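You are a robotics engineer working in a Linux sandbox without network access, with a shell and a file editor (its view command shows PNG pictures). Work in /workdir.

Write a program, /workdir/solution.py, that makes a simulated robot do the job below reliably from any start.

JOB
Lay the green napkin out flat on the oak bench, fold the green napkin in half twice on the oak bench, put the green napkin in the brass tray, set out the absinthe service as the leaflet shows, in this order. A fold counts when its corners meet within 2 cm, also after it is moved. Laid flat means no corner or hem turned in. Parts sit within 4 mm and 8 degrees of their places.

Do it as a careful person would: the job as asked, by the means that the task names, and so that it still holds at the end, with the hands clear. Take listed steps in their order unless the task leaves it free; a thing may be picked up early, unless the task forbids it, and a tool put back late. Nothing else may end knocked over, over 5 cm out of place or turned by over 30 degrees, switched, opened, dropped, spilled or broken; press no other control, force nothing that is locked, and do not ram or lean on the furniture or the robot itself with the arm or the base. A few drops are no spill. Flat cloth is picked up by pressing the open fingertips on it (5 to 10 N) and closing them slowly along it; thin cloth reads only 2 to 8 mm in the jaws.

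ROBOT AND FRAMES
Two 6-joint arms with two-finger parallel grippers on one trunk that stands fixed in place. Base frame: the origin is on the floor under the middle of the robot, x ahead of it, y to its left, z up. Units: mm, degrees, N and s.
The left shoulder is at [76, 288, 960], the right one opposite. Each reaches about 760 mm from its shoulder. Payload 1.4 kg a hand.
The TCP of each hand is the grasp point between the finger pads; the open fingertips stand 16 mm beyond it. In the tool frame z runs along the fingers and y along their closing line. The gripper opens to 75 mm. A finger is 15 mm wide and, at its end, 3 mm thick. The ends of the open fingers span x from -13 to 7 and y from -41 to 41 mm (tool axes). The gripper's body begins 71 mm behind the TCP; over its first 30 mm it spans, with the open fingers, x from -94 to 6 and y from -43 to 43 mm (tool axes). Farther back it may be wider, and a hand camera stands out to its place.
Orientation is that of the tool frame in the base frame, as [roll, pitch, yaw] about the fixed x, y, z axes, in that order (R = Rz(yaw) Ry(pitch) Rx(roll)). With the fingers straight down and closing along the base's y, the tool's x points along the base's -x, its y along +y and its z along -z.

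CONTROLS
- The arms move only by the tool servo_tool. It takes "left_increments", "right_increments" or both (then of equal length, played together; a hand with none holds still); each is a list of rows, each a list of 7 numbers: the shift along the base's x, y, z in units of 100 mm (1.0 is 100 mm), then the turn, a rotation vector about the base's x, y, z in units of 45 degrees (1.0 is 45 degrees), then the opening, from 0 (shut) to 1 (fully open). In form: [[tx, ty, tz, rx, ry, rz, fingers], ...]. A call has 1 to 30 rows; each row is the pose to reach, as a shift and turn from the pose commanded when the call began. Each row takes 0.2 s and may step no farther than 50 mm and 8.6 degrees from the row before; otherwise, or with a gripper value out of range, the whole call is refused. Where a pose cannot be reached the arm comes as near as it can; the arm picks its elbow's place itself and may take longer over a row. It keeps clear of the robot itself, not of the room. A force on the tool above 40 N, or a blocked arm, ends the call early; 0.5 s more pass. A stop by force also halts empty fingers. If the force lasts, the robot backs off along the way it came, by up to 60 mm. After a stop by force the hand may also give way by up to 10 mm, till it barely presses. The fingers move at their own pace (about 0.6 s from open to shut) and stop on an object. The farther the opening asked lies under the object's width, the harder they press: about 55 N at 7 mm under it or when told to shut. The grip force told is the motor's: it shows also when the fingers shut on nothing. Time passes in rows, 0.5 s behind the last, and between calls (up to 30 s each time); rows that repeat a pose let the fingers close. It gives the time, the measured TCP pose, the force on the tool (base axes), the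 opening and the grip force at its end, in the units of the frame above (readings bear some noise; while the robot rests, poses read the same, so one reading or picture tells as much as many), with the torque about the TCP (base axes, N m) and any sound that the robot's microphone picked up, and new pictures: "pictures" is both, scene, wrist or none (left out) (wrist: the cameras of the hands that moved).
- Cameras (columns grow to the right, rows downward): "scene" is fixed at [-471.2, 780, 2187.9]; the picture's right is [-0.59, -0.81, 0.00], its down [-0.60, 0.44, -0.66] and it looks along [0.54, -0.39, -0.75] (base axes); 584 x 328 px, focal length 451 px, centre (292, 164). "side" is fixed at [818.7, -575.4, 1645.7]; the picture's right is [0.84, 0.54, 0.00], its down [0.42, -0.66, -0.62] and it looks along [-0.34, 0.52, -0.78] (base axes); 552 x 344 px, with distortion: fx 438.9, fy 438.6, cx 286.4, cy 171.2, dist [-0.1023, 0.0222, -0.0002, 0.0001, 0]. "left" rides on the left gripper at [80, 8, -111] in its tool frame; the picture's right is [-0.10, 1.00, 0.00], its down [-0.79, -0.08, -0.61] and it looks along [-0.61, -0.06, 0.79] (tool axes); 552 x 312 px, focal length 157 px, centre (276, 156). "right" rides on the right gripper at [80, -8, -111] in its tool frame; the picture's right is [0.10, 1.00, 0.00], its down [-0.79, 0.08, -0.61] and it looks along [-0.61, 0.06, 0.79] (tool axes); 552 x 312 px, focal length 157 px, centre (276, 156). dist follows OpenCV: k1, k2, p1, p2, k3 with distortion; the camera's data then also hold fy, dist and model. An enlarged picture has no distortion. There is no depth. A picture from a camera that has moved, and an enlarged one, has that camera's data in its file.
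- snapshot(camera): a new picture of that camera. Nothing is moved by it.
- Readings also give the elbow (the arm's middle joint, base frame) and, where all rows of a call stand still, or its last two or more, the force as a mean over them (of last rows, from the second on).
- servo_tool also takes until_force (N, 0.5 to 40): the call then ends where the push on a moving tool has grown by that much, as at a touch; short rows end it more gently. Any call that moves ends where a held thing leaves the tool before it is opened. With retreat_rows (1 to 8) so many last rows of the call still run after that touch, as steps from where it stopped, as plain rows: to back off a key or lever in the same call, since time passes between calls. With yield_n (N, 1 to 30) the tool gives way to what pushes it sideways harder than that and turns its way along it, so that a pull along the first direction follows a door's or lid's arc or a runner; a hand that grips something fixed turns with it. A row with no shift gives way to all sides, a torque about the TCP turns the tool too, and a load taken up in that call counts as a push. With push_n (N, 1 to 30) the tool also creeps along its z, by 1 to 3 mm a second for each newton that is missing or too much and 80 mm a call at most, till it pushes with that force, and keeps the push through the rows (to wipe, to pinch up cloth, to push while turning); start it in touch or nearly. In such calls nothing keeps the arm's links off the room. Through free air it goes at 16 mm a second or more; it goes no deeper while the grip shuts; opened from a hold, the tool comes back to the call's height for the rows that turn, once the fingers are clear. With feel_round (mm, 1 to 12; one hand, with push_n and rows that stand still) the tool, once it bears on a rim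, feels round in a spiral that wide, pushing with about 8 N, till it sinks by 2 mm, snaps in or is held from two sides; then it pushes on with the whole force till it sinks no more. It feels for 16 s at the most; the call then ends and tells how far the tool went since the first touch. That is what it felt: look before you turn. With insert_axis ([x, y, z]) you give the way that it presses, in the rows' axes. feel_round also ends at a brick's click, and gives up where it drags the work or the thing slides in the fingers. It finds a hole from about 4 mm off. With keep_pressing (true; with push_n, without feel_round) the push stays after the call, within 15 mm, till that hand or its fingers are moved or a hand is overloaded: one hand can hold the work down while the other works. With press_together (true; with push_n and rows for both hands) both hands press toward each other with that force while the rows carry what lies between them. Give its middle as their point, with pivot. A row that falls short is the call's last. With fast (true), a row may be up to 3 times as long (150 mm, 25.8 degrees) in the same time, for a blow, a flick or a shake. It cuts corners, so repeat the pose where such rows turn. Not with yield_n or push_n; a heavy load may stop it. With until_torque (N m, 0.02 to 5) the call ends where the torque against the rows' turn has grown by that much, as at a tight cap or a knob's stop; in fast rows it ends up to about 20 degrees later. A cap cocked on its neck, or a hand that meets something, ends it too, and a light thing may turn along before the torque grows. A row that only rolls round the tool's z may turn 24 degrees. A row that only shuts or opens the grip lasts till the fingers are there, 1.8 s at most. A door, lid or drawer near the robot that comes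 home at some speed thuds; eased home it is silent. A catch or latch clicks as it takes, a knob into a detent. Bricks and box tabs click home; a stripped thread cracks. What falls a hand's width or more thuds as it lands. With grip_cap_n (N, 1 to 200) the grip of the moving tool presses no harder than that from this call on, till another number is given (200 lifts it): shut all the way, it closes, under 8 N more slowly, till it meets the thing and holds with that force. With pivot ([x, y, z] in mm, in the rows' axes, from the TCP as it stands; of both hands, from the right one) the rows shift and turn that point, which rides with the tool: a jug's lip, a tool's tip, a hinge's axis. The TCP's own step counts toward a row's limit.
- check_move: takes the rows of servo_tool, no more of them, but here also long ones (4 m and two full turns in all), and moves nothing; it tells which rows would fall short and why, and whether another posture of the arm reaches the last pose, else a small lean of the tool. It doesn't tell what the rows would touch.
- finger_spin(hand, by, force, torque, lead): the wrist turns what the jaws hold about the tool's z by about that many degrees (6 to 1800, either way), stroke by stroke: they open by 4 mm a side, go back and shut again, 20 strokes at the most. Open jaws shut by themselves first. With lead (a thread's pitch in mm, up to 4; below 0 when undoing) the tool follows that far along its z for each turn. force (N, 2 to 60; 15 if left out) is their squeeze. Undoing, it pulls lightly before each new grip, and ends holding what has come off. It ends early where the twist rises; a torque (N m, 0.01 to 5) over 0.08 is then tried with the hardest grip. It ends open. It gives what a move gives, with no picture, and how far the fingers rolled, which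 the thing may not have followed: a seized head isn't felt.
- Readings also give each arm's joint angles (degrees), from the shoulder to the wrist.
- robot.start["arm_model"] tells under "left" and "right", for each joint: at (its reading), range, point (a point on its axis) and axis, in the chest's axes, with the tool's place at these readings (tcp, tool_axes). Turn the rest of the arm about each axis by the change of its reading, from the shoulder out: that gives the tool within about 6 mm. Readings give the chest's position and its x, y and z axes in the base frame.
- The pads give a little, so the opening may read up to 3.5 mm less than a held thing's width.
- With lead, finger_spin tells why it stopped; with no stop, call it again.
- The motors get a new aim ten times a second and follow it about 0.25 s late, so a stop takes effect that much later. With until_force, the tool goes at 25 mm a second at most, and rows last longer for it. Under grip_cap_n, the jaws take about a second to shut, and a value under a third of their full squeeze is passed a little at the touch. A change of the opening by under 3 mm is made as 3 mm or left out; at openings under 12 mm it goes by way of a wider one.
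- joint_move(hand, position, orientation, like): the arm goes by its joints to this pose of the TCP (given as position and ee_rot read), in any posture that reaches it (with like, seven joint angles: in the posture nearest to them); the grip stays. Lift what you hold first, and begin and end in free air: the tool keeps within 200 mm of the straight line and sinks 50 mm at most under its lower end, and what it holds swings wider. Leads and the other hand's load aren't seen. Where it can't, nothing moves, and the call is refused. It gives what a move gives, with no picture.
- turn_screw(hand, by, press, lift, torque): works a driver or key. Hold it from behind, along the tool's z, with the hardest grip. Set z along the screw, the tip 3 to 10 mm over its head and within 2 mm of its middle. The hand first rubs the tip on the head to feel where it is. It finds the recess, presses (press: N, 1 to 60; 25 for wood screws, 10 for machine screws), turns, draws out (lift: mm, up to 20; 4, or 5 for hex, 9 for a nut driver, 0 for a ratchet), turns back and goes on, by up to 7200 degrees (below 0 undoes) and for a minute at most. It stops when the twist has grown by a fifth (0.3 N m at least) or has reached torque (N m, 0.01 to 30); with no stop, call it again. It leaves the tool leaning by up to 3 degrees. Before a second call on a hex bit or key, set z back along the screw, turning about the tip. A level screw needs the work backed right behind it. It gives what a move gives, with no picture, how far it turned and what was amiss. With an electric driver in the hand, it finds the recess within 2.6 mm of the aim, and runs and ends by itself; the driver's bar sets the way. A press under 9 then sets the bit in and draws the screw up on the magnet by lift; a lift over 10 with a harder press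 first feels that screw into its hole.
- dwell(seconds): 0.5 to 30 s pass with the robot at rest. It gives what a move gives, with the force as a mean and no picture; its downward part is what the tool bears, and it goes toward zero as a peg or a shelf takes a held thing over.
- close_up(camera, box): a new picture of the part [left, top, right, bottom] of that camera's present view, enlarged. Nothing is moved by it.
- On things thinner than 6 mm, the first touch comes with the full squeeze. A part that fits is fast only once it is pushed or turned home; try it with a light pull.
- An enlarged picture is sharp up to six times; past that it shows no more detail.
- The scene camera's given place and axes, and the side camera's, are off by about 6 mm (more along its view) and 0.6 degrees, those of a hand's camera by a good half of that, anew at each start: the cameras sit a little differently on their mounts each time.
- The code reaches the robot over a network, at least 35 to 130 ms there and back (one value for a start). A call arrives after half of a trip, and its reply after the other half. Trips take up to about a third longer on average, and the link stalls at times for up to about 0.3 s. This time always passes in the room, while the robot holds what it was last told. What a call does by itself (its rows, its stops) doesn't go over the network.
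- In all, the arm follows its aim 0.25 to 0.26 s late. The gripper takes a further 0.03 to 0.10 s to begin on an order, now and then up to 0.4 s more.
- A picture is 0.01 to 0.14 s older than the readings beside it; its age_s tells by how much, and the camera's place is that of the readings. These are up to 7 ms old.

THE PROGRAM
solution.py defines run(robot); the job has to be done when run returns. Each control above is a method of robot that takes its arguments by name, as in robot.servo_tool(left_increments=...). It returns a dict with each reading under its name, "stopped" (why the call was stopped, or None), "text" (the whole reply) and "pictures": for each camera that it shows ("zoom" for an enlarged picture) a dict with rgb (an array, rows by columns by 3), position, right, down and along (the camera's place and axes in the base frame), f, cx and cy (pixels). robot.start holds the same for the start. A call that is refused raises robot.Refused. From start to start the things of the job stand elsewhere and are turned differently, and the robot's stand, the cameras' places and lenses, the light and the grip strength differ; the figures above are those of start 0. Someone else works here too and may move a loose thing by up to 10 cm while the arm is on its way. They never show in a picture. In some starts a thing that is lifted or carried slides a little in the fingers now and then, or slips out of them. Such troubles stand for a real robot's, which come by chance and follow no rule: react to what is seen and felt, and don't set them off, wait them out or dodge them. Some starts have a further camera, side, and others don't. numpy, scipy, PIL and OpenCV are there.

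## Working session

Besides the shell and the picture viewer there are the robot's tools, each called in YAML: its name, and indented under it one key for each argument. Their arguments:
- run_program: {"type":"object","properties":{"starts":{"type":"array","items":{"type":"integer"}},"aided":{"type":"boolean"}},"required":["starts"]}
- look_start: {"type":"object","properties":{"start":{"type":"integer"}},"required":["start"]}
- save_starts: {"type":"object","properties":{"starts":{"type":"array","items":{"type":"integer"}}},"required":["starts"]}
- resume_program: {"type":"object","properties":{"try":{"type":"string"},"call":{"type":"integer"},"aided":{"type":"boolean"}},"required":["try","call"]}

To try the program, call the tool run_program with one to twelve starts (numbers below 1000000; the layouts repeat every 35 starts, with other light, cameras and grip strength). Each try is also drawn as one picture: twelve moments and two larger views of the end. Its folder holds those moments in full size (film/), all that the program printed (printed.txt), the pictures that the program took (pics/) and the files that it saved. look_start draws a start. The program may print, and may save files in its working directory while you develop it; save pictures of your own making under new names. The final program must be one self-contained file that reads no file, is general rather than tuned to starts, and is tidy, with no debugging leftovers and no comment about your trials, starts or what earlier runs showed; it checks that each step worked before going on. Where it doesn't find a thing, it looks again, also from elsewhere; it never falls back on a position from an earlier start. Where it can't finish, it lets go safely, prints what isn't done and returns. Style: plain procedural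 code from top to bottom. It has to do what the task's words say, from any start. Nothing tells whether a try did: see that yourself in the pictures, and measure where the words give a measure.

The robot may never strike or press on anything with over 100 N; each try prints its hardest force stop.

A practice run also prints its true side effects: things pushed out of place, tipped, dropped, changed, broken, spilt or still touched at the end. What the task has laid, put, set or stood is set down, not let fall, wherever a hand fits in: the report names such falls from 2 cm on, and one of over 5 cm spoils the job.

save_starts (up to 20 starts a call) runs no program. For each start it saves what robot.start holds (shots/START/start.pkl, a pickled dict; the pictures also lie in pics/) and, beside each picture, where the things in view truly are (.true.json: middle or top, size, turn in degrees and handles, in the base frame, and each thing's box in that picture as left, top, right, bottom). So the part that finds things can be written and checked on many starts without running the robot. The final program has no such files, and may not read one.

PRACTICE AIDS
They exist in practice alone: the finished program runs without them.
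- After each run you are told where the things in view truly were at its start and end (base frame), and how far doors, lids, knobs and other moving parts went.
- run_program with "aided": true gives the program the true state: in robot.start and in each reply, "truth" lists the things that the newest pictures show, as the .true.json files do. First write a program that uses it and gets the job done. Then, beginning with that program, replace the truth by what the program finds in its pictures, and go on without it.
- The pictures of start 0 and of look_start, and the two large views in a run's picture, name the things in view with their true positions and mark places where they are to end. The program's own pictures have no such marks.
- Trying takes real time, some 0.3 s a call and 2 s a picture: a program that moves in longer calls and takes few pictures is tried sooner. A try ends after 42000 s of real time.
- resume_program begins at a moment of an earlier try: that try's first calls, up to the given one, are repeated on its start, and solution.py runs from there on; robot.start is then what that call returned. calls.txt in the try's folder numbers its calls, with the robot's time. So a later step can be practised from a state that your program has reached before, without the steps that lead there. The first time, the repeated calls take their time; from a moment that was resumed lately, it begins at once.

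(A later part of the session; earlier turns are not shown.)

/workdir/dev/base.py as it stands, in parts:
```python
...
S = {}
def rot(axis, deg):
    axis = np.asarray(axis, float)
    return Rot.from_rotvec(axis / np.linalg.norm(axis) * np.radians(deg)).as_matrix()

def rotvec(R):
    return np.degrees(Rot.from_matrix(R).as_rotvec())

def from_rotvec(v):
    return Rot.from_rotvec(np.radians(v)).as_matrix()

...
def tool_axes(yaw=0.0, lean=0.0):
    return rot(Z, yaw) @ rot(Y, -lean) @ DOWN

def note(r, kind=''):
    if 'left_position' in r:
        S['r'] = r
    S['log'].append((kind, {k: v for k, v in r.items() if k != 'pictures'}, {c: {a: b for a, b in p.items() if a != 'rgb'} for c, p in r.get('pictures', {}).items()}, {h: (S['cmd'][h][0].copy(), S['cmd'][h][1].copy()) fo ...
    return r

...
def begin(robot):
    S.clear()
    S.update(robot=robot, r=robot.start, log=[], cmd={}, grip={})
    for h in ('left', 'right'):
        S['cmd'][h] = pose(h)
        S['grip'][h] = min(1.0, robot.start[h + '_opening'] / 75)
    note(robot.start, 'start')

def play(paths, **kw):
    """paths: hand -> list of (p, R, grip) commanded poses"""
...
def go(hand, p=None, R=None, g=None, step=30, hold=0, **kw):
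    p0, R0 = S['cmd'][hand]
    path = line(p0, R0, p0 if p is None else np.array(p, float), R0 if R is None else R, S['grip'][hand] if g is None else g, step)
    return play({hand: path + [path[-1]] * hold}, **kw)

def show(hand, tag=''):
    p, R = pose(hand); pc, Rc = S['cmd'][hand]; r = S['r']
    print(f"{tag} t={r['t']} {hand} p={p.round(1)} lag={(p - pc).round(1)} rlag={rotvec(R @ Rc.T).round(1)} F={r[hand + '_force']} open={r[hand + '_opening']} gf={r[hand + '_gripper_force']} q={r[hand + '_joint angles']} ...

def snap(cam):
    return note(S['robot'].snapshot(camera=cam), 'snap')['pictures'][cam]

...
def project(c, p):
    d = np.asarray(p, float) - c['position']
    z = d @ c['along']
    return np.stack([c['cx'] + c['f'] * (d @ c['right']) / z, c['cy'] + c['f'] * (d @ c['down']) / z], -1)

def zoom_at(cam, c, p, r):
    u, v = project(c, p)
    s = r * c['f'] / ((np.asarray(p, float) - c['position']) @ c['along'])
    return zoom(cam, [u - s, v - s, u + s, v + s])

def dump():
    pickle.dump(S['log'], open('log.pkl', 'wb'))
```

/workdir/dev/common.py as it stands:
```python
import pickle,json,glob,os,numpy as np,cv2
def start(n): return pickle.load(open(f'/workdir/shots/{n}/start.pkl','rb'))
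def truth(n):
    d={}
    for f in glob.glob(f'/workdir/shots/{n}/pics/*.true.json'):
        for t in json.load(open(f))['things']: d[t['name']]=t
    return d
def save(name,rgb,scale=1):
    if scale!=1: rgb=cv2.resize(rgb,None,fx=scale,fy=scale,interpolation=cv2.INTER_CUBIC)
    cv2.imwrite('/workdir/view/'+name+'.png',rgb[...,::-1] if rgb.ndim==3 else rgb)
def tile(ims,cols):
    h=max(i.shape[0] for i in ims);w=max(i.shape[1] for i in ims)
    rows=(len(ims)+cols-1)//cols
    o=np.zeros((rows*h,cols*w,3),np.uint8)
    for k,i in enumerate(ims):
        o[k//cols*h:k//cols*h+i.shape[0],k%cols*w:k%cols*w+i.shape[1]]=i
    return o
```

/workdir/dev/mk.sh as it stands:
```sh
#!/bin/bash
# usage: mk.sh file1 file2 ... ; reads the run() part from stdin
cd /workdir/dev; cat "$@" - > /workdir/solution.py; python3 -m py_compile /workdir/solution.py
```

View /workdir/runs/005_start0/film.png

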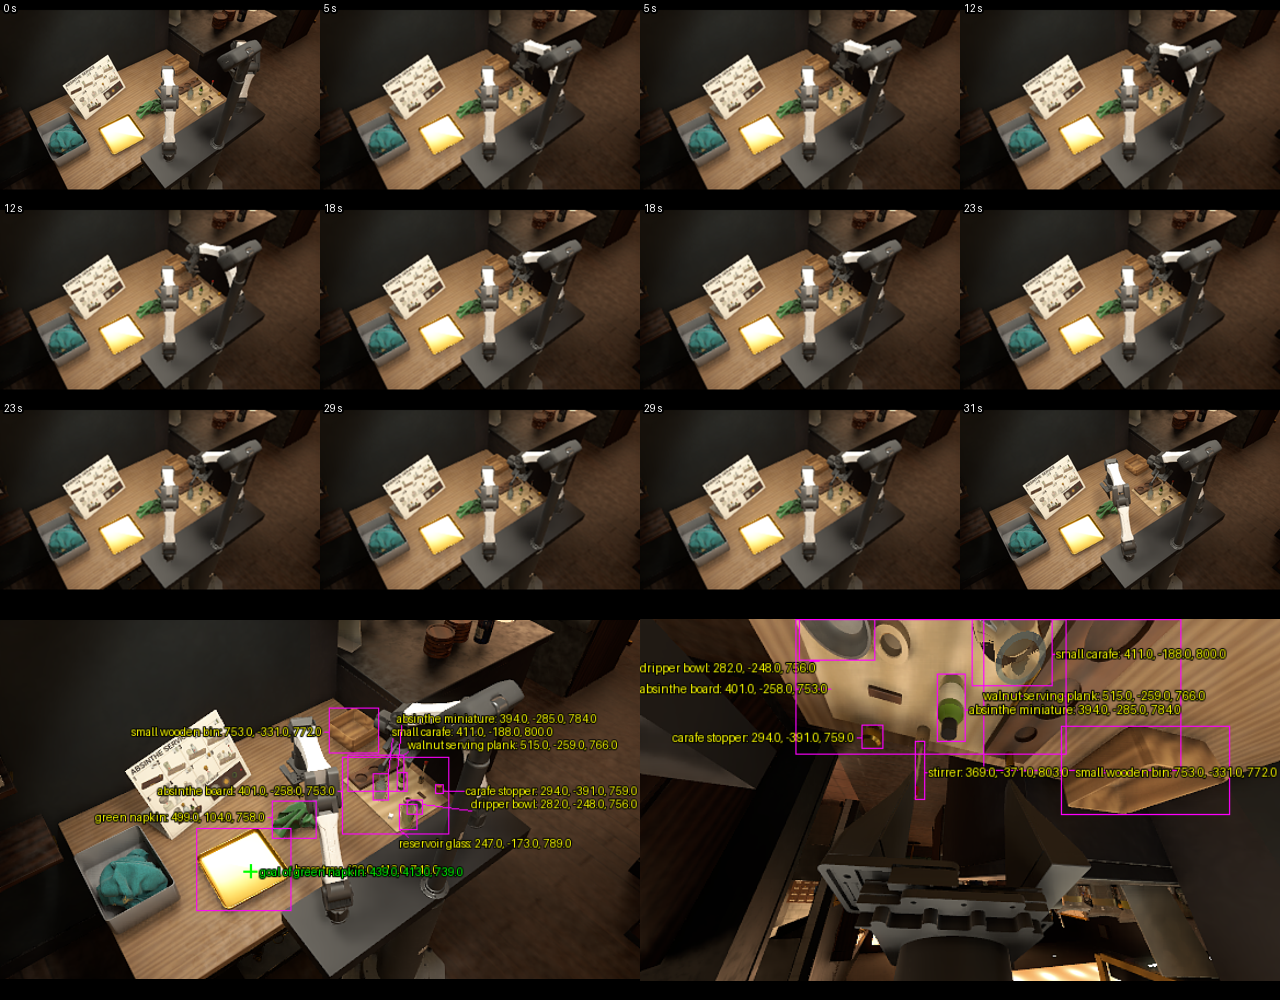

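```bash
cd /workdir/dev; cat > t1.py <<'E'
from common import *
from base import *
s=start(0)
for h in ('left','right'):
    m=s['arm_model'][h]
    P=np.array(m['point']);A=np.array(m['axis']);T=np.array(m['tool_axes']).T;tcp=np.array(m['tcp'])
    print(np.linalg.norm(P[3]-P[1]),np.linalg.norm(P[4]-P[3]))
    # W
    M=np.stack([A[5],-A[6]],1);t=np.linalg.lstsq(M,P[6]-P[5],rcond=None)[0]
    W=P[5]+t[0]*A[5];print('W',W,P[6]+t[1]*A[6],np.linalg.norm(W-P[4]),'tcp-W in tool',T.T@(tcp-W),T.T@A[6], m['tool_axes'])
log=pickle.load(open('../runs/005_start0/log.pkl','rb'))
def fk(h,q):
    m=s['arm_model'][h]
    R=np.eye(3);t=np.zeros(3)
    for i in range(7):
        if i==2: continue
        Ri=rot(m['axis'][i],q[i]-m['at'][i]);p=np.array(m['point'][i])
        t=t+R@(p-Ri@p);R=R@Ri
    return R@m['tcp']+t+s['chest position'],R@np.array(m['tool_axes']).T
for k,r,c,cmd in log:
    if k!='servo':continue
    p,R=fk('right',r['right_joint angles'])
    print((p-r['right_position']).round(1),rotvec(R@Rot.from_euler('xyz',r['right_ee_rot'],degrees=True).as_matrix().T).round(1), end=' ')
    if 'right' in c:
        Rt=Rot.from_euler('xyz',r['right_ee_rot'],degrees=True).as_matrix()
        print(Rt.T@(c['right']['position']-r['right_position']),(Rt.T@c['right']['along']).round(4),(Rt.T@c['right']['right']).round(4),end='')
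    print()
for n in range(6):
    s=start(n)
    for h in ('left','right'):
        c=s['pictures'][h];Rt=Rot.from_euler('xyz',s[h+'_ee_rot'],degrees=True).as_matrix()
        print(n,h,(Rt.T@(c['position']-s[h+'_position'])).round(1),(Rt.T@c['along']).round(4),(Rt.T@c['right']).round(4),c['f'],c['cx'],c['cy'],c['rgb'].shape,c.get('dist'))
E
python3 t1.py
```

```text
264.0089392425946 252.27845726498327
W [367.22410239  83.71310721 167.64213305] [367.27220728  83.78147152 167.64300437] 74.05844183987956 tcp-W in tool [4.39747285e+01 9.38501556e-02 1.66241383e+02] [ 2.0010000e-05 -1.9050000e-05 -9.9992494e-01] [[-0.9999, 0.0129, -0.0092], [0.0128, 0.9999, 0.0063], [0.0093, 0.0062, -0.9999]]
264.05183203303096 252.1561024444977
W [ 298.92414141 -475.39827179  164.21072126] [ 298.93064957 -475.38940679  164.21069452] 73.98955766867225 tcp-W in tool [4.39109377e+01 8.15447876e-03 1.66375311e+02] [-4.12000000e-06  5.37800000e-05  1.00001378e+00] [[-0.9999, 0.0125, 0.0037], [0.0125, 0.9999, -0.0004], [-0.0037, -0.0003, -1.0]]
[-0.1 -0.3  0.1] [-0.   0.1 -0. ] [  78.90455903   -8.06611107 -110.13649902] [-0.6098  0.0598  0.7904] [ 9.650e-02  9.953e-01 -8.000e-04]
[-0.1  0.   0.2] [ 0.1 -0.  -0. ] [  79.20056792   -8.10383663 -110.46745165] [-0.6091  0.0606  0.7908] [ 0.0972  0.9953 -0.0014]
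[0.2 0.2 0. ] [ 0.1 -0.  -0. ] [  78.72272235   -7.8164421  -109.859575  ] [-0.6101  0.0601  0.7901] [ 0.0966  0.9954 -0.0011]
[ 0.  -0.1  0.6] [-0.  -0.1  0.1] [  78.90928004   -8.01317099 -110.39281957] [-0.6103  0.0601  0.7899] [ 9.740e-02  9.953e-01 -4.000e-04]
[-0.  -0.3  0.2] [-0.   0.  -0.1] [  78.91284451   -7.99268545 -109.95831006] [-0.6099  0.059   0.7902] [9.670e-02 9.954e-01 3.000e-04]
[0.1 0.2 0.1] [-0.1 -0.   0. ] [  78.89417167   -8.13676712 -110.20001224] [-0.609   0.0577  0.791 ] [0.0968 0.9952 0.002 ]
[ 0.1 -0.2  0.3] [ 0. -0. -0.] [  78.87181441   -7.97897106 -110.31528866] [-0.6091  0.0597  0.7908] [ 9.650e-02  9.953e-01 -9.000e-04]
[ 0.1 -0.2  0.5] [ 0.  -0.1  0. ] 
[-0.2 -0.5 -0.1] [-0.  0. -0.] 
[ 0.1 -0.4 -0.1] [-0.   0.  -0.1] 
[ 0.1 -0.3  0.5] [-0.   0.  -0.1] 
[-0.  -0.2  0.2] [-0.   0.  -0.1] 
[-0.2 -0.2  0. ] [-0.  0.  0.] 
[-0.1 -0.2  0.6] [-0.  0. -0.] 
[-0.1 -0.2  0.6] [-0.  0. -0.] 
[0.1 0.4 0.5] [ 0.  -0.1  0.1] 
[-0.   0.4  0.5] [-0.   0.   0.1] 
[ 0.  -0.2  0.5] [-0.  0. -0.] 
[0.  0.3 0.5] [ 0. -0. -0.] 
[-0.1  0.3  0.1] [ 0. -0. -0.] 
0 left [  81.1    8.5 -111.9] [-0.6103 -0.061   0.7898] [-9.930e-02  9.951e-01  1.000e-04] 156.8 276.0 156.0 (312, 552, 3) None
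0 right [  78.8   -8.  -110. ] [-0.61    0.059   0.7902] [ 9.640e-02  9.954e-01 -1.000e-04] 156.8 276.0 156.0 (312, 552, 3) None
1 left [  81.1    8.3 -112.2] [-0.6092 -0.0608  0.7906] [-0.0974  0.9952  0.0014] 156.8 276.0 156.0 (312, 552, 3) None
1 right [  79.    -8.  -110.3] [-0.6102  0.0584  0.7901] [0.0976 0.9952 0.0018] 156.8 276.0 156.0 (312, 552, 3) None
2 left [  80.8    8.5 -112.4] [-0.6096 -0.0584  0.7905] [-0.0966  0.9954 -0.001 ] 156.8 276.0 156.0 (312, 552, 3) None
2 right [  78.9   -7.8 -110.3] [-0.6101  0.06    0.79  ] [ 9.720e-02  9.952e-01 -5.000e-04] 156.8 276.0 156.0 (312, 552, 3) None
3 left [  81.1    8.1 -112.3] [-0.6102 -0.0605  0.7899] [-9.790e-02  9.952e-01  6.000e-04] 156.8 276.0 156.0 (312, 552, 3) None
3 right [  78.7   -8.1 -110.1] [-0.61    0.0596  0.79  ] [0.0988 0.9951 0.0012] 156.8 276.0 156.0 (312, 552, 3) None
4 left [  81.3    8.5 -112.2] [-0.6095 -0.0604  0.7904] [-9.750e-02  9.952e-01  9.000e-04] 156.8 276.0 156.0 (312, 552, 3) None
4 right [  79.    -8.  -110.4] [-0.6097  0.0594  0.7905] [ 0.0968  0.9953 -0.    ] 156.8 276.0 156.0 (312, 552, 3) None
5 left [  81.1    8.5 -112.1] [-0.6097 -0.0606  0.7903] [-0.0973  0.9953  0.0011] 156.8 276.0 156.0 (312, 552, 3) None
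5 right [  79.3   -7.8 -109.9] [-0.6101  0.0589  0.7901] [0.0976 0.9952 0.0011] 156.8 276.0 156.0 (312, 552, 3) None
```

```bash
cd /workdir/dev; cat >> base.py <<'E'

SIDE = {'left': 1.0, 'right': -1.0}
LIMITS = np.array([[-148, 173], [-88, 118], [2, 175], [-88, 88], [2, 178], [-118, 118]], float)

def joints(hand, p, R):
    """Joint angles (yaw, shoulder, elbow, wrist pitch, wrist yaw, roll), or None."""
    w = np.asarray(p, float) - R @ [44, 0, 166.3] - [60, 300 * SIDE[hand], 960.2]
    a = np.arctan2(w[1], w[0])
    x, z = rot(Z, -np.degrees(a) + 1e-9) @ R[:, 0], rot(Z, -np.degrees(a) + 1e-9) @ R[:, 2]
    pitch = np.arctan2(z[0], z[2]) % (2 * np.pi)
    r, h = np.hypot(w[0], w[1]) - 20 - 74 * np.sin(pitch), w[2] - 74 * np.cos(pitch)
    c = (r * r + h * h - 264 ** 2 - 252.2 ** 2) / (2 * 264 * 252.2)
    if abs(c) > 1:
        return None
    bend = np.arccos(c)
    q2 = np.arctan2(r, h) - np.arctan2(252.2 * np.sin(bend), 264 + 252.2 * c)
    q2, q4 = np.degrees(q2), np.degrees(bend) + 13.76
    n = np.array([np.cos(pitch), 0, -np.sin(pitch)])
    return np.array([np.degrees(a) * -SIDE[hand], q2, q4, np.degrees(pitch) - q2 - q4, 90 + SIDE[hand] * np.degrees(np.arcsin(z[1])),
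                     SIDE[hand] * np.degrees(np.arctan2(x @ np.cross(n, z), x @ n))])

def margin(hand, p, R):
    q = joints(hand, p, R)
    if q is None:
        return -99.0
    return min(np.min(q - LIMITS[:, 0]), np.min(LIMITS[:, 1] - q), q[2] - 22)
E
cat > t1.py <<'E'
from common import *
from base import *
log=pickle.load(open('../runs/005_start0/log.pkl','rb'))
for k,r,c,cmd in log[:8]+log[-2:-1]:
  for h in ('left','right'):
    print(h,joints(h,r[h+'_position'],Rot.from_euler('xyz',r[h+'_ee_rot'],degrees=True).as_matrix()).round(1),r[h+'_joint angles'])
for z in [750,800,850,900,1000,1100,1200,1300,1400]:
    o=''
    for lean in [-20,0,15,30,45,60,90]:
        ok=[r for r in range(100,800,5) if margin('right',[60+r,-300,z],tool_axes(0,lean))>2]
        o+=f' L{lean}:{ok[0]}-{ok[-1]}' if ok else f' L{lean}: none'
    print(z,o)
E
python3 t1.py
```

```text
left [35.1 23.1 81.  75.8 90.6 34.4] [35.1, 23.0, 0.0, 81.1, 75.7, 90.6, 34.4]
right [-36.3   5.6 103.8  70.8  90.1 -35.6] [-36.3, 5.6, 0.0, 103.8, 70.8, 90.1, -35.6]
left [35.1 23.  81.  75.7 90.7 34.4] [35.1, 23.0, 0.0, 81.1, 75.7, 90.6, 34.4]
right [-0.4  1.6 98.8 79.1 89.7 -0.8] [-0.5, 1.6, 0.0, 98.8, 79.2, 89.7, -0.9]
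left [35.1 23.  81.  75.7 90.7 34.4] [35.1, 23.0, 0.0, 81.1, 75.7, 90.6, 34.4]
right [-0.4 10.1 91.9 86.4 89.8 -0.6] [-0.4, 10.0, 0.0, 91.9, 86.4, 89.7, -0.6]
left [35.1 23.  81.  75.7 90.7 34.4] [35.1, 23.0, 0.0, 81.1, 75.7, 90.6, 34.4]
right [-0.3 28.3 77.5 83.6 89.8 -0.5] [-0.3, 28.3, 0.0, 77.5, 83.6, 89.7, -0.5]
left [35.1 23.  81.  75.7 90.7 34.4] [35.1, 23.0, 0.0, 81.1, 75.7, 90.6, 34.4]
right [  6.5  10.4 113.7  31.9  92.1   5.6] [6.5, 10.3, 0.0, 113.8, 31.9, 92.1, 5.5]
left [35.1 23.  81.  75.7 90.7 34.4] [35.1, 23.0, 0.0, 81.1, 75.7, 90.6, 34.4]
right [ 5.8 24.3 94.6 34.6 92.1  5.6] [5.8, 24.3, 0.0, 94.6, 34.7, 92.1, 5.6]
left [35.1 23.  81.  75.7 90.7 34.4] [35.1, 23.0, 0.0, 81.1, 75.7, 90.6, 34.4]
right [  1.3  35.3  75.1  63.4  65.3 -77.1] [1.3, 35.3, 0.0, 75.1, 63.4, 65.4, -77.1]
left [35.1 23.  81.  75.7 90.7 34.4] [35.1, 23.0, 0.0, 81.1, 75.7, 90.6, 34.4]
right [ 11.7  16.6 103.3  60.4 114.9  91.6] [11.7, 16.6, 0.0, 103.3, 60.4, 114.9, 91.6]
left [22.  36.7 55.1 85.8 90.7 22.9] [22.0, 36.7, 0.0, 55.0, 85.9, 90.7, 22.9]
right [ 11.7  17.9 101.6  60.9 114.9  91.7] [11.8, 17.9, 0.0, 101.6, 60.9, 114.9, 91.8]
750  L-20:100-400 L0:100-485 L15:130-550 L30:195-615 L45:255-670 L60:335-715 L90:595-745
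800  L-20:100-390 L0:100-480 L15:100-545 L30:165-610 L45:245-670 L60:300-720 L90:575-760
850  L-20:100-365 L0:100-470 L15:100-535 L30:100-600 L45:185-660 L60:290-715 L90:540-770
900  L-20:100-320 L0:100-450 L15:100-520 L30:100-585 L45:120-650 L60:185-710 L90:480-770
1000  L-20: none L0:110-340 L15:100-460 L30:100-535 L45:100-610 L60:125-680 L90:305-765
1100  L-20: none L0: none L15: none L30:135-455 L45:100-540 L60:125-625 L90:190-740
1200  L-20: none L0: none L15: none L30: none L45:185-420 L60:125-530 L90:170-685
1300  L-20: none L0: none L15: none L30: none L45: none L60:260-330 L90:170-600
1400  L-20: none L0: none L15: none L30: none L45: none L60: none L90:170-430
```

```bash
cd /workdir
dev/mk.sh base.py <<'E'
def nap(tag=''):
    r=note(S['robot'].snapshot(camera='side'))
    for t in r['truth']:
        if t['name']=='green napkin': print(tag,t['own_corners'],t['lies_open'],t['top_z'])
    return r['pictures']['side']
def run(robot):
    begin(robot)
    side=robot.start['pictures']['side']
    r=go('right',[250,-330,1050],tool_axes(90,60),hold=2,pictures='wrist'); show('right')
    r=go('left',[330,0,980],tool_axes(0,0),hold=2,pictures='wrist'); show('left')
    c=snap('right'); zoom_at('right',c,[350,0,1060],130)
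    zoom_at('side',side,[350,0,1060],130)
    r=go('right',[250,-330,1000],tool_axes(0,10),hold=2); show('right')
    R=tool_axes(-35,15)
    r=go('left',[485,5,820],R,g=0.5,hold=2,pictures='wrist'); show('left')
    r=go('left',[485,5,765],R,hold=2,pictures='wrist'); show('left')
    for k in range(6):
        r=go('left',S['cmd']['left'][0]-[0,0,5],hold=2); show('left'); print(r['left_mean force'])
    zoom_at('side',side,[485,5,760],70)
    p,R=S['cmd']['left']
    play({'left':[(p,R,g) for g in np.linspace(.45,0,10)]+[(p,R,0)]*2},pictures='wrist'); show('left')
    zoom_at('side',side,[485,5,760],70)
    go('left',[485,5,850],hold=2,pictures='wrist'); show('left'); nap()
    go('left',[450,50,1000],tool_axes(-35,30),hold=2); show('left'); nap()
    go('left',[420,80,1300],tool_axes(-35,80),hold=2,pictures='wrist'); show('left'); nap()
    snap('right');snap('scene')
    dump()
E
```

```text
(no output)
```

run_program:
  starts: [0]
  aided: true

```text
start 0: the program ran to its end; ended at 30 s after 25 calls; force stops 0; side effects: none; picture: runs/006_start0/film.png
truly, at the start (base frame, mm): green napkin middle [499.0, 104.0, 758.0], its own corners [[436.0, 115.0, 736.0], [488.0, -4.0, 736.0], [492.0, 109.0, 806.0], [510.0, 226.0, 736.0]], 18% lying open; oak bench top [587.0, 220.0, 735.0], turned -90.0 degrees; linen tray top [439.0, 413.0, 739.0], turned -93.0 degrees; walnut serving plank middle [515.0, -259.0, 766.0], turned -91.0 degrees; reservoir glass middle [247.0, -173.0, 789.0], turned 176.0 degrees; small carafe middle [411.0, -188.0, 800.0], turned -63.0 degrees; absinthe miniature middle [394.0, -285.0, 784.0], turned -148.0 degrees; dripper bowl middle [282.0, -248.0, 756.0], turned -173.0 degrees; absinthe sugar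 cube middle [304.0, -149.0, 752.0], turned -151.0 degrees; carafe stopper middle [294.0, -391.0, 759.0], turned 71.0 degrees; stirrer middle [369.0, -371.0, 803.0], turned -91.0 degrees; absinthe board middle [401.0, -258.0, 753.0], turned -91.0 degrees; brass tray middle [439.0, 413.0, 746.0], turned -93.0 degrees
truly, at the end (base frame, mm): green napkin middle [500.0, 103.0, 754.0], its own corners [[434.0, 115.0, 736.0], [483.0, -4.0, 736.0], [541.0, 184.0, 745.0], [510.0, 226.0, 736.0]], 21% lying open; oak bench top [587.0, 220.0, 735.0], turned -90.0 degrees; linen tray top [439.0, 413.0, 739.0], turned -93.0 degrees; walnut serving plank middle [515.0, -259.0, 766.0], turned -91.0 degrees; reservoir glass middle [247.0, -173.0, 789.0], turned 176.0 degrees; small carafe middle [411.0, -188.0, 800.0], turned -63.0 degrees; absinthe miniature middle [394.0, -285.0, 784.0], turned -148.0 degrees; dripper bowl middle [282.0, -248.0, 756.0], turned -173.0 degrees; absinthe sugar cube middle [304.0, -149.0, 752.0], turned -151.0 degrees; carafe stopper middle [294.0, -391.0, 759.0], turned 71.0 degrees; stirrer middle [369.0, -371.0, 803.0], turned -91.0 degrees; absinthe board middle [401.0, -258.0, 753.0], turned -91.0 degrees
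0.5] lag=[  1.1 -75.2 -49.5] rlag=[-16.   24.4 -46.5] F=[-1.4, 0.3, 0.2] open=75.0 gf=0.0 q=[-20.1, 11.3, 0.0, 103.9, 80.8, 108.5, 27.9]
 t=10.5 left p=[480.2   7.8 825.1] lag=[-4.8  2.8  5.1] rlag=[0.6 0.2 0.8] F=[-3.1, 1.4, -0.9] open=38.1 gf=0.1 q=[35.0, 58.0, 0.0, 52.8, 54.7, 90.6, 0.6]
 t=11.8 left p=[486.    3.2 773.2] lag=[ 1.  -1.8  8.2] rlag=[-0.1 -0.8  0.5] F=[-0.2, 0.0, 0.6] open=38.1 gf=0.0 q=[35.0, 62.1, 0.0, 57.2, 45.0, 90.5, 0.4]
 t=13.0 left p=[488.2   1.6 773.3] lag=[ 3.2 -3.4 13.3] rlag=[-0.4 -1.3  0.5] F=[-0.2, 0.4, 0.1] open=38.1 gf=0.1 q=[35.0, 62.1, 0.0, 57.2, 44.4, 90.5, 0.4]
[0.22, -0.48, 0.96]
 t=14.2 left p=[488.4   1.5 769.9] lag=[ 3.4 -3.5 14.9] rlag=[-0.5 -1.4  0.5] F=[-0.7, -0.2, 0.5] open=38.1 gf=0.1 q=[35.0, 62.5, 0.0, 57.2, 44.0, 90.5, 0.4]
[-0.66, 0.04, 0.6]
 t=15.3 left p=[489.1   1.1 764.9] lag=[ 4.1 -3.9 14.9] rlag=[-0.5 -1.4  0.5] F=[-0.1, 0.1, 1.5] open=38.1 gf=0.1 q=[35.0, 63.1, 0.0, 57.2, 43.3, 90.5, 0.4]
[-0.07, -0.21, 0.63]
 t=16.5 left p=[4.895e+02 5.000e-01 7.615e+02] lag=[ 4.5 -4.5 16.5] rlag=[-0.5 -1.5  0.5] F=[-0.2, -0.7, 1.6] open=38.1 gf=0.0 q=[35.0, 63.5, 0.0, 57.2, 42.8, 90.5, 0.4]
[-0.21, -0.06, 1.09]
 t=17.6 left p=[ 4.905e+02 -2.000e-01  7.583e+02] lag=[ 5.5 -5.2 18.3] rlag=[-0.7 -1.6  0.5] F=[1.6, -0.5, 0.7] open=38.1 gf=0.1 q=[35.0, 63.8, 0.0, 57.2, 42.2, 90.5, 0.4]
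[0.08, -0.32, 0.79]
 t=18.8 left p=[ 4.906e+02 -2.000e-01  7.549e+02] lag=[ 5.6 -5.2 19.9] rlag=[-0.7 -1.6  0.5] F=[-1.4, 0.7, 2.8] open=38.1 gf=0.3 q=[35.0, 64.2, 0.0, 57.3, 41.8, 90.5, 0.4]
[-1.12, 0.75, 2.41]
 t=22.5 left p=[493.1   1.  755.1] lag=[ 8.1 -4.  20.1] rlag=[-0.6 -2.   0.4] F=[-1.2, 0.7, 2.3] open=0.0 gf=42.2 q=[34.8, 64.2, 0.0, 57.3, 41.5, 90.7, 0.0]
 t=24.4 left p=[482.8   8.6 834.9] lag=[ -2.2   3.6 -15.1] rlag=[1.4 0.8 0.4] F=[-1.4, 0.7, -1.5] open=0.0 gf=42.0 q=[34.8, 59.8, 0.0, 47.2, 59.5, 90.7, 0.0]
 [[434.0, 115.0, 736.0], [483.0, -4.0, 736.0], [541.0, 184.0, 745.0], [510.0, 226.0, 736.0]] 0.21 796.0
 t=26.6 left p=[448.6  48.6 994.8] lag=[-1.4 -1.4 -5.2] rlag=[0.7 0.6 0.4] F=[1.2, -2.3, 0.4] open=0.0 gf=42.9 q=[32.8, 25.5, 0.0, 71.8, 53.5, 89.3, -1.6]
 [[434.0, 115.0, 736.0], [483.0, -4.0, 736.0], [541.0, 184.0, 745.0], [510.0, 226.0, 736.0]] 0.21 796.0
 t=29.8 left p=[ 421.1   77.5 1282.6] lag=[  1.1  -2.5 -17.4] rlag=[1.8 2.3 0.2] F=[0.3, -0.5, -1.6] open=0.0 gf=42.0 q=[29.9, -3.9, 0.0, 69.6, 37.3, 85.2, -1.3]
 [[434.0, 115.0, 736.0], [483.0, -4.0, 736.0], [541.0, 184.0, 745.0], [510.0, 226.0, 736.0]] 0.21 796.0
```

```bash
cd /workdir; head -c 900 runs/006_start0/printed.txt; cat > dev/sheet.py <<'E'
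import sys
from common import *
# sheet.py run [cols] [scale] [first:last or list]
run=sys.argv[1];cols=int(sys.argv[2]) if len(sys.argv)>2 else 3;sc=float(sys.argv[3]) if len(sys.argv)>3 else 1
d=glob.glob(f'/workdir/runs/{run}*')[0]
fs=[f for f in sorted(glob.glob(d+'/pics/*.png')) if not os.path.basename(f).startswith('000')]
if len(sys.argv)>4:
    a=sys.argv[4]
    if ':' in a:
        lo,hi=a.split(':');fs=fs[int(lo or 0):int(hi) if hi else None]
    elif a[0].isdigit(): fs=[f for f in fs if int(os.path.basename(f).split('_')[0]) in map(int,a.split(','))]
    else: fs=[f for f in fs if a in os.path.basename(f)]
ims=[]
for f in fs:
    im=cv2.imread(f)[...,::-1].copy()
    if sc!=1: im=cv2.resize(im,None,fx=sc,fy=sc,interpolation=cv2.INTER_AREA if sc<1 else cv2.INTER_CUBIC)
    cv2.putText(im,os.path.basename(f)[:-4],(3,14),0,.5,(255,255,0),1);ims.append(im)
save('z',tile(ims,cols));print(len(ims))
E
cd dev; python3 sheet.py 006 3 1
```

```text
 t=2.2 right p=[ 251.7 -409.1  993.4] lag=[  1.7 -79.1 -56.6] rlag=[-25.8  26.8 -43.6] F=[0.8, -0.7, -0.6] open=75.0 gf=0.1 q=[-40.1, -2.1, 0.0, 104.5, 86.7, 62.0, -79.8]
 t=3.8 left p=[330.9   4.1 981.7] lag=[0.9 4.1 1.7] rlag=[-0.7 -1.4 -0.7] F=[-1.8, 2.5, -2.0] open=75.0 gf=0.1 q=[43.4, 37.2, 0.0, 54.5, 86.8, 90.4, 42.8]
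 t=7.9 right p=[ 251.1 -405.2  950.5] lag=[  1.1 -75.2 -49.5] rlag=[-16.   24.4 -46.5] F=[-1.4, 0.3, 0.2] open=75.0 gf=0.0 q=[-20.1, 11.3, 0.0, 103.9, 80.8, 108.5, 27.9]
 t=10.5 left p=[480.2   7.8 825.1] lag=[-4.8  2.8  5.1] rlag=[0.6 0.2 0.8] F=[-3.1, 1.4, -0.9] open=38.1 gf=0.1 q=[35.0, 58.0, 0.0, 52.8, 54.7, 90.6, 0.6]
 t=11.8 left p=[486.    3.2 773.2] lag=[ 1.  -1.8  8.2] rlag=[-0.1 -0.8  0.5] F=[-0.2, 0.0, 0.6] open=38.1 gf=0.0 q=[35.0, 62.1, 0.0, 57.2, 45.0, 90.5, 0.4]
 t=13.0 left p=[488.2   1.6 773.3] lag=[ 3.2 -3.4 13.3] rlag=[-0.4 -1.3  0.5] F=[-0.2, 0.4, 17
```

View /workdir/view/z.png

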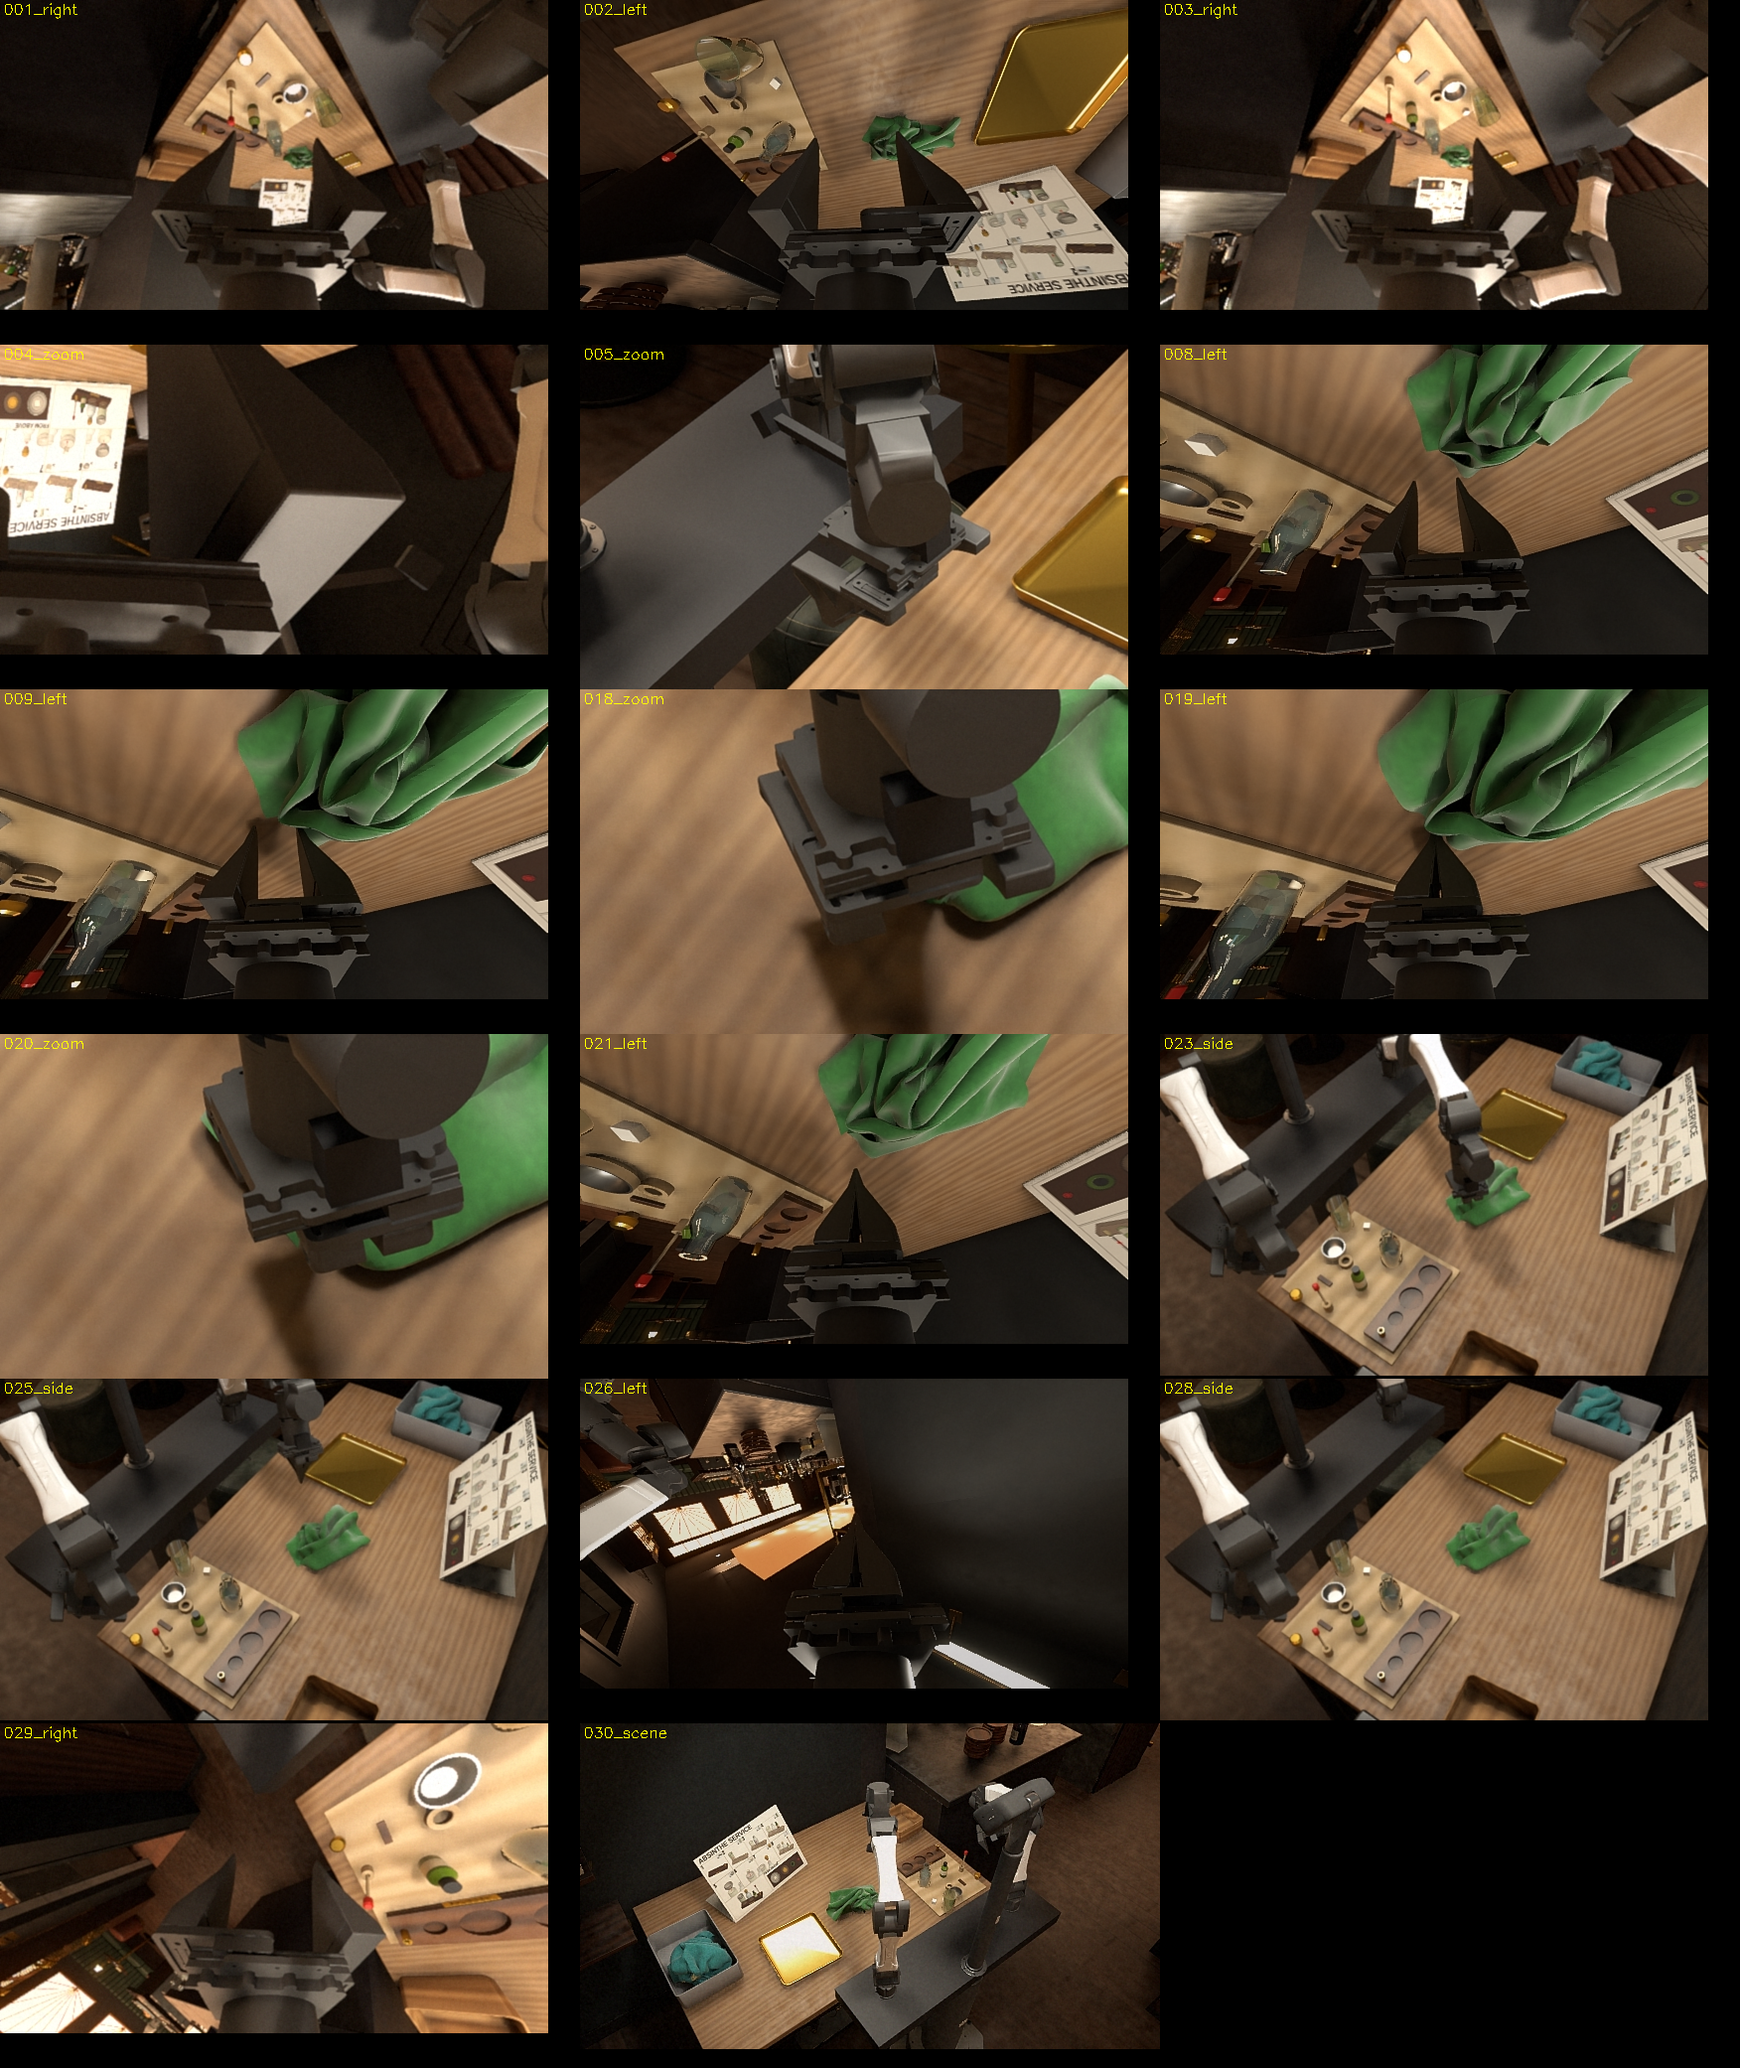

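```bash
cd /workdir/dev; cat >> base.py <<'E'

def forward(hand, q):
    s = SIDE[hand]
    base = rot(Z, -s * q[0] + 1e-9)
    up, fore, wrist = np.radians([q[1], q[1] + q[2] - 13.76, q[1] + q[2] + q[3]])
    r = 20 + 264 * np.sin(up) + 252.2 * np.sin(fore) + 74 * np.sin(wrist)
    h = 264 * np.cos(up) + 252.2 * np.cos(fore) + 74 * np.cos(wrist)
    R = base @ from_rotvec(Y * np.degrees(wrist)) @ from_rotvec(X * -s * (q[4] - 90)) @ from_rotvec(Z * -s * q[5])
    return base @ [r, 0, h] + [60, 300 * s, 960.2] + R @ [44, 0, 166.3], R

def read_q(hand, r=None):
    return np.delete(np.array((r or S['r'])[hand + '_joint angles'], float), 2)

def swing(hand, p, R, g=None, hold=2, step=35, **kw):
    q0, q1 = joints(hand, *S['cmd'][hand]), joints(hand, p, R)
    assert margin(hand, p, R) > 0, (p, joints(hand, p, R))
    g = S['grip'][hand] if g is None else g
    for n in range(1, 200):
        path = [forward(hand, q0 + (q1 - q0) * k / n) for k in range(n + 1)]
        if all(np.linalg.norm(a[0] - b[0]) < step and np.linalg.norm(rotvec(a[1] @ b[1].T)) < 8 for a, b in zip(path, path[1:])):
            break
    path = [(a, b, g) for a, b in path[1:]]
    return play({hand: path + [path[-1]] * hold}, **kw)
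E
python3 - <<'E'
from base import *
rng=np.random.default_rng(0)
for h in SIDE:
  for k in range(3):
    q=np.array([20,30,80,40,90,0])+rng.uniform(-30,30,6)
    print((joints(h,*forward(h,q))-q).round(4))
E
./mk.sh base.py <<'E'
def run(robot):
    begin(robot)
    rng=np.random.default_rng(1)
    swing('left',[300,400,1000],tool_axes(20,10))
    B=np.array([t for t in robot.start['truth'] if t['name']=='absinthe board'][0]['centre'])
    k=0
    while k<36:
        p=np.array([rng.uniform(180,520),B[1]+rng.uniform(-150,200),rng.uniform(900,1080)])
        R=tool_axes(rng.uniform(-80,80),0); R=from_rotvec([rng.uniform(-20,20),rng.uniform(-30,15),0])@R
        if margin('right',p,R)<4: continue
        cp=p+R@[79,-8,-110]; al=R@[-.61,.06,.79]; ri=R@[.097,.995,0]
        c=dict(position=cp,along=al,right=ri,down=np.cross(al,ri),f=157,cx=276,cy=156)
        P=np.array([[B[0]+a*165,B[1]+b*135,744] for a in (-1,1) for b in (-1,1)])
        uv=project(c,P)
        if ((P-cp)@al).min()<60 or uv.min()<3 or uv[:,0].max()>549 or uv[:,1].max()>205: continue
        k+=1
        swing('right',p,R,pictures='wrist',hold=3)
    dump()
E
```

```text
[-0. -0.  0. -0.  0. -0.]
[-0.  0. -0.  0. -0.  0.]
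[-0.  0. -0.  0.  0.  0.]
[ 0. -0.  0. -0. -0. -0.]
[ 0. -0.  0. -0.  0. -0.]
[ 0. -0.  0. -0. -0. -0.]
```

run_program:
  starts: [0,1,2]
  aided: true

```text
start 0: the program ran to its end; ended at 105 s after 37 calls; force stops 0; side effects: none; picture: runs/007_start0/film.png
truly, at the start (base frame, mm): green napkin middle [499.0, 104.0, 758.0], its own corners [[436.0, 115.0, 736.0], [488.0, -4.0, 736.0], [492.0, 109.0, 806.0], [510.0, 226.0, 736.0]], 18% lying open; oak bench top [587.0, 220.0, 735.0], turned -90.0 degrees; linen tray top [439.0, 413.0, 739.0], turned -93.0 degrees; walnut serving plank middle [515.0, -259.0, 766.0], turned -91.0 degrees; reservoir glass middle [247.0, -173.0, 789.0], turned 176.0 degrees; small carafe middle [411.0, -188.0, 800.0], turned -63.0 degrees; absinthe miniature middle [394.0, -285.0, 784.0], turned -148.0 degrees; dripper bowl middle [282.0, -248.0, 756.0], turned -173.0 degrees; absinthe sugar cube middle [304.0, -149.0, 752.0], turned -151.0 degrees; carafe stopper middle [294.0, -391.0, 759.0], turned 71.0 degrees; stirrer middle [369.0, -371.0, 803.0], turned -91.0 degrees; absinthe board middle [401.0, -258.0, 753.0], turned -91.0 degrees; brass tray middle [439.0, 413.0, 746.0], turned -93.0 degrees
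truly, at the end (base frame, mm): green napkin middle [499.0, 104.0, 758.0], its own corners [[436.0, 115.0, 736.0], [488.0, -4.0, 736.0], [492.0, 109.0, 806.0], [510.0, 226.0, 736.0]], 18% lying open; oak bench top [587.0, 220.0, 735.0], turned -90.0 degrees; linen tray top [439.0, 413.0, 739.0], turned -93.0 degrees; walnut serving plank middle [515.0, -259.0, 766.0], turned -91.0 degrees; reservoir glass middle [247.0, -173.0, 789.0], turned 176.0 degrees; small carafe middle [411.0, -188.0, 800.0], turned -63.0 degrees; absinthe miniature middle [394.0, -285.0, 784.0], turned -148.0 degrees; dripper bowl middle [282.0, -248.0, 756.0], turned -173.0 degrees; absinthe sugar cube middle [304.0, -149.0, 752.0], turned -151.0 degrees; carafe stopper middle [294.0, -391.0, 759.0], turned 71.0 degrees; stirrer middle [369.0, -371.0, 803.0], turned -91.0 degrees; absinthe board middle [401.0, -258.0, 753.0], turned -91.0 degrees; brass tray middle [439.0, 413.0, 746.0], turned -93.0 degrees

start 1: the program ran to its end; ended at 110 s after 37 calls; force stops 0; side effects: none; picture: runs/007_start1/film.png
truly, at the start (base frame, mm): green napkin middle [500.0, 104.0, 758.0], its own corners [[436.0, 114.0, 736.0], [488.0, -4.0, 736.0], [503.0, 129.0, 802.0], [514.0, 226.0, 738.0]], 18% lying open; oak bench top [587.0, 220.0, 735.0], turned -90.0 degrees; linen tray top [410.0, 353.0, 739.0], turned -89.0 degrees; walnut serving plank middle [507.0, -250.0, 766.0], turned -87.0 degrees; reservoir glass middle [394.0, -168.0, 789.0], turned 99.0 degrees; small carafe middle [385.0, -253.0, 800.0], turned 84.0 degrees; absinthe miniature middle [268.0, -318.0, 784.0], turned -67.0 degrees; dripper bowl middle [312.0, -176.0, 756.0], turned -87.0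 degrees; absinthe sugar cube middle [438.0, -240.0, 752.0], turned 80.0 degrees; carafe stopper middle [432.0, -322.0, 759.0], turned -102.0 degrees; stirrer middle [368.0, -372.0, 804.0], turned -87.0 degrees; absinthe board middle [392.0, -256.0, 753.0], turned -87.0 degrees; brass tray middle [410.0, 353.0, 746.0], turned -89.0 degrees
truly, at the end (base frame, mm): green napkin middle [500.0, 104.0, 758.0], its own corners [[436.0, 114.0, 736.0], [488.0, -4.0, 736.0], [503.0, 129.0, 802.0], [514.0, 226.0, 738.0]], 18% lying open; oak bench top [587.0, 220.0, 735.0], turned -90.0 degrees; linen tray top [410.0, 353.0, 739.0], turned -89.0 degrees; walnut serving plank middle [507.0, -250.0, 766.0], turned -87.0 degrees; reservoir glass middle [394.0, -168.0, 789.0], turned 99.0 degrees; small carafe middle [385.0, -253.0, 800.0], turned 84.0 degrees; absinthe miniature middle [268.0, -318.0, 784.0], turned -67.0 degrees; dripper bowl middle [312.0, -176.0, 756.0], turned -87.0 degrees; absinthe sugar cube middle [438.0, -240.0, 752.0], turned 80.0 degrees; carafe stopper middle [432.0, -322.0, 759.0], turned -102.0 degrees; stirrer middle [368.0, -372.0, 804.0], turned -87.0 degrees; brass tray middle [410.0, 353.0, 746.0], turned -89.0 degrees; absinthe board middle [392.0, -256.0, 753.0], turned -87.0 degrees

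start 2: the program ran to its end; ended at 106 s after 37 calls; force stops 0; side effects: none; picture: runs/007_start2/film.png
truly, at the start (base frame, mm): green napkin middle [499.0, 104.0, 758.0], its own corners [[436.0, 115.0, 736.0], [488.0, -4.0, 736.0], [492.0, 109.0, 806.0], [510.0, 226.0, 736.0]], 18% lying open; oak bench top [587.0, 220.0, 735.0], turned -90.0 degrees; linen tray top [426.0, 388.0, 739.0], turned -102.0 degrees; walnut serving plank middle [516.0, -253.0, 766.0], turned -92.0 degrees; reservoir glass middle [419.0, -155.0, 789.0], turned -92.0 degrees; small carafe middle [416.0, -240.0, 800.0], turned -92.0 degrees; absinthe miniature middle [304.0, -370.0, 784.0], turned -125.0 degrees; dripper bowl middle [328.0, -162.0, 756.0], turned -92.0 degrees; absinthe sugar cube middle [258.0, -259.0, 752.0], turned 160.0 degrees; carafe stopper middle [265.0, -197.0, 759.0], turned 148.0 degrees; stirrer middle [368.0, -361.0, 803.0], turned -92.0 degrees; brass tray middle [426.0, 388.0, 746.0], turned -102.0 degrees; absinthe board middle [401.0, -249.0, 753.0], turned -92.0 degrees
truly, at the end (base frame, mm): green napkin middle [499.0, 104.0, 758.0], its own corners [[436.0, 115.0, 736.0], [488.0, -4.0, 736.0], [492.0, 109.0, 806.0], [510.0, 226.0, 736.0]], 18% lying open; oak bench top [587.0, 220.0, 735.0], turned -90.0 degrees; linen tray top [426.0, 388.0, 739.0], turned -102.0 degrees; walnut serving plank middle [516.0, -253.0, 766.0], turned -92.0 degrees; reservoir glass middle [419.0, -155.0, 789.0], turned -92.0 degrees; small carafe middle [416.0, -240.0, 800.0], turned -92.0 degrees; absinthe miniature middle [304.0, -370.0, 784.0], turned -125.0 degrees; dripper bowl middle [328.0, -162.0, 756.0], turned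 -92.0 degrees; absinthe sugar cube middle [258.0, -259.0, 752.0], turned 160.0 degrees; carafe stopper middle [265.0, -197.0, 759.0], turned 148.0 degrees; stirrer middle [368.0, -361.0, 803.0], turned -92.0 degrees; absinthe board middle [401.0, -249.0, 753.0], turned -92.0 degrees; brass tray middle [426.0, 388.0, 746.0], turned -102.0 degrees
```

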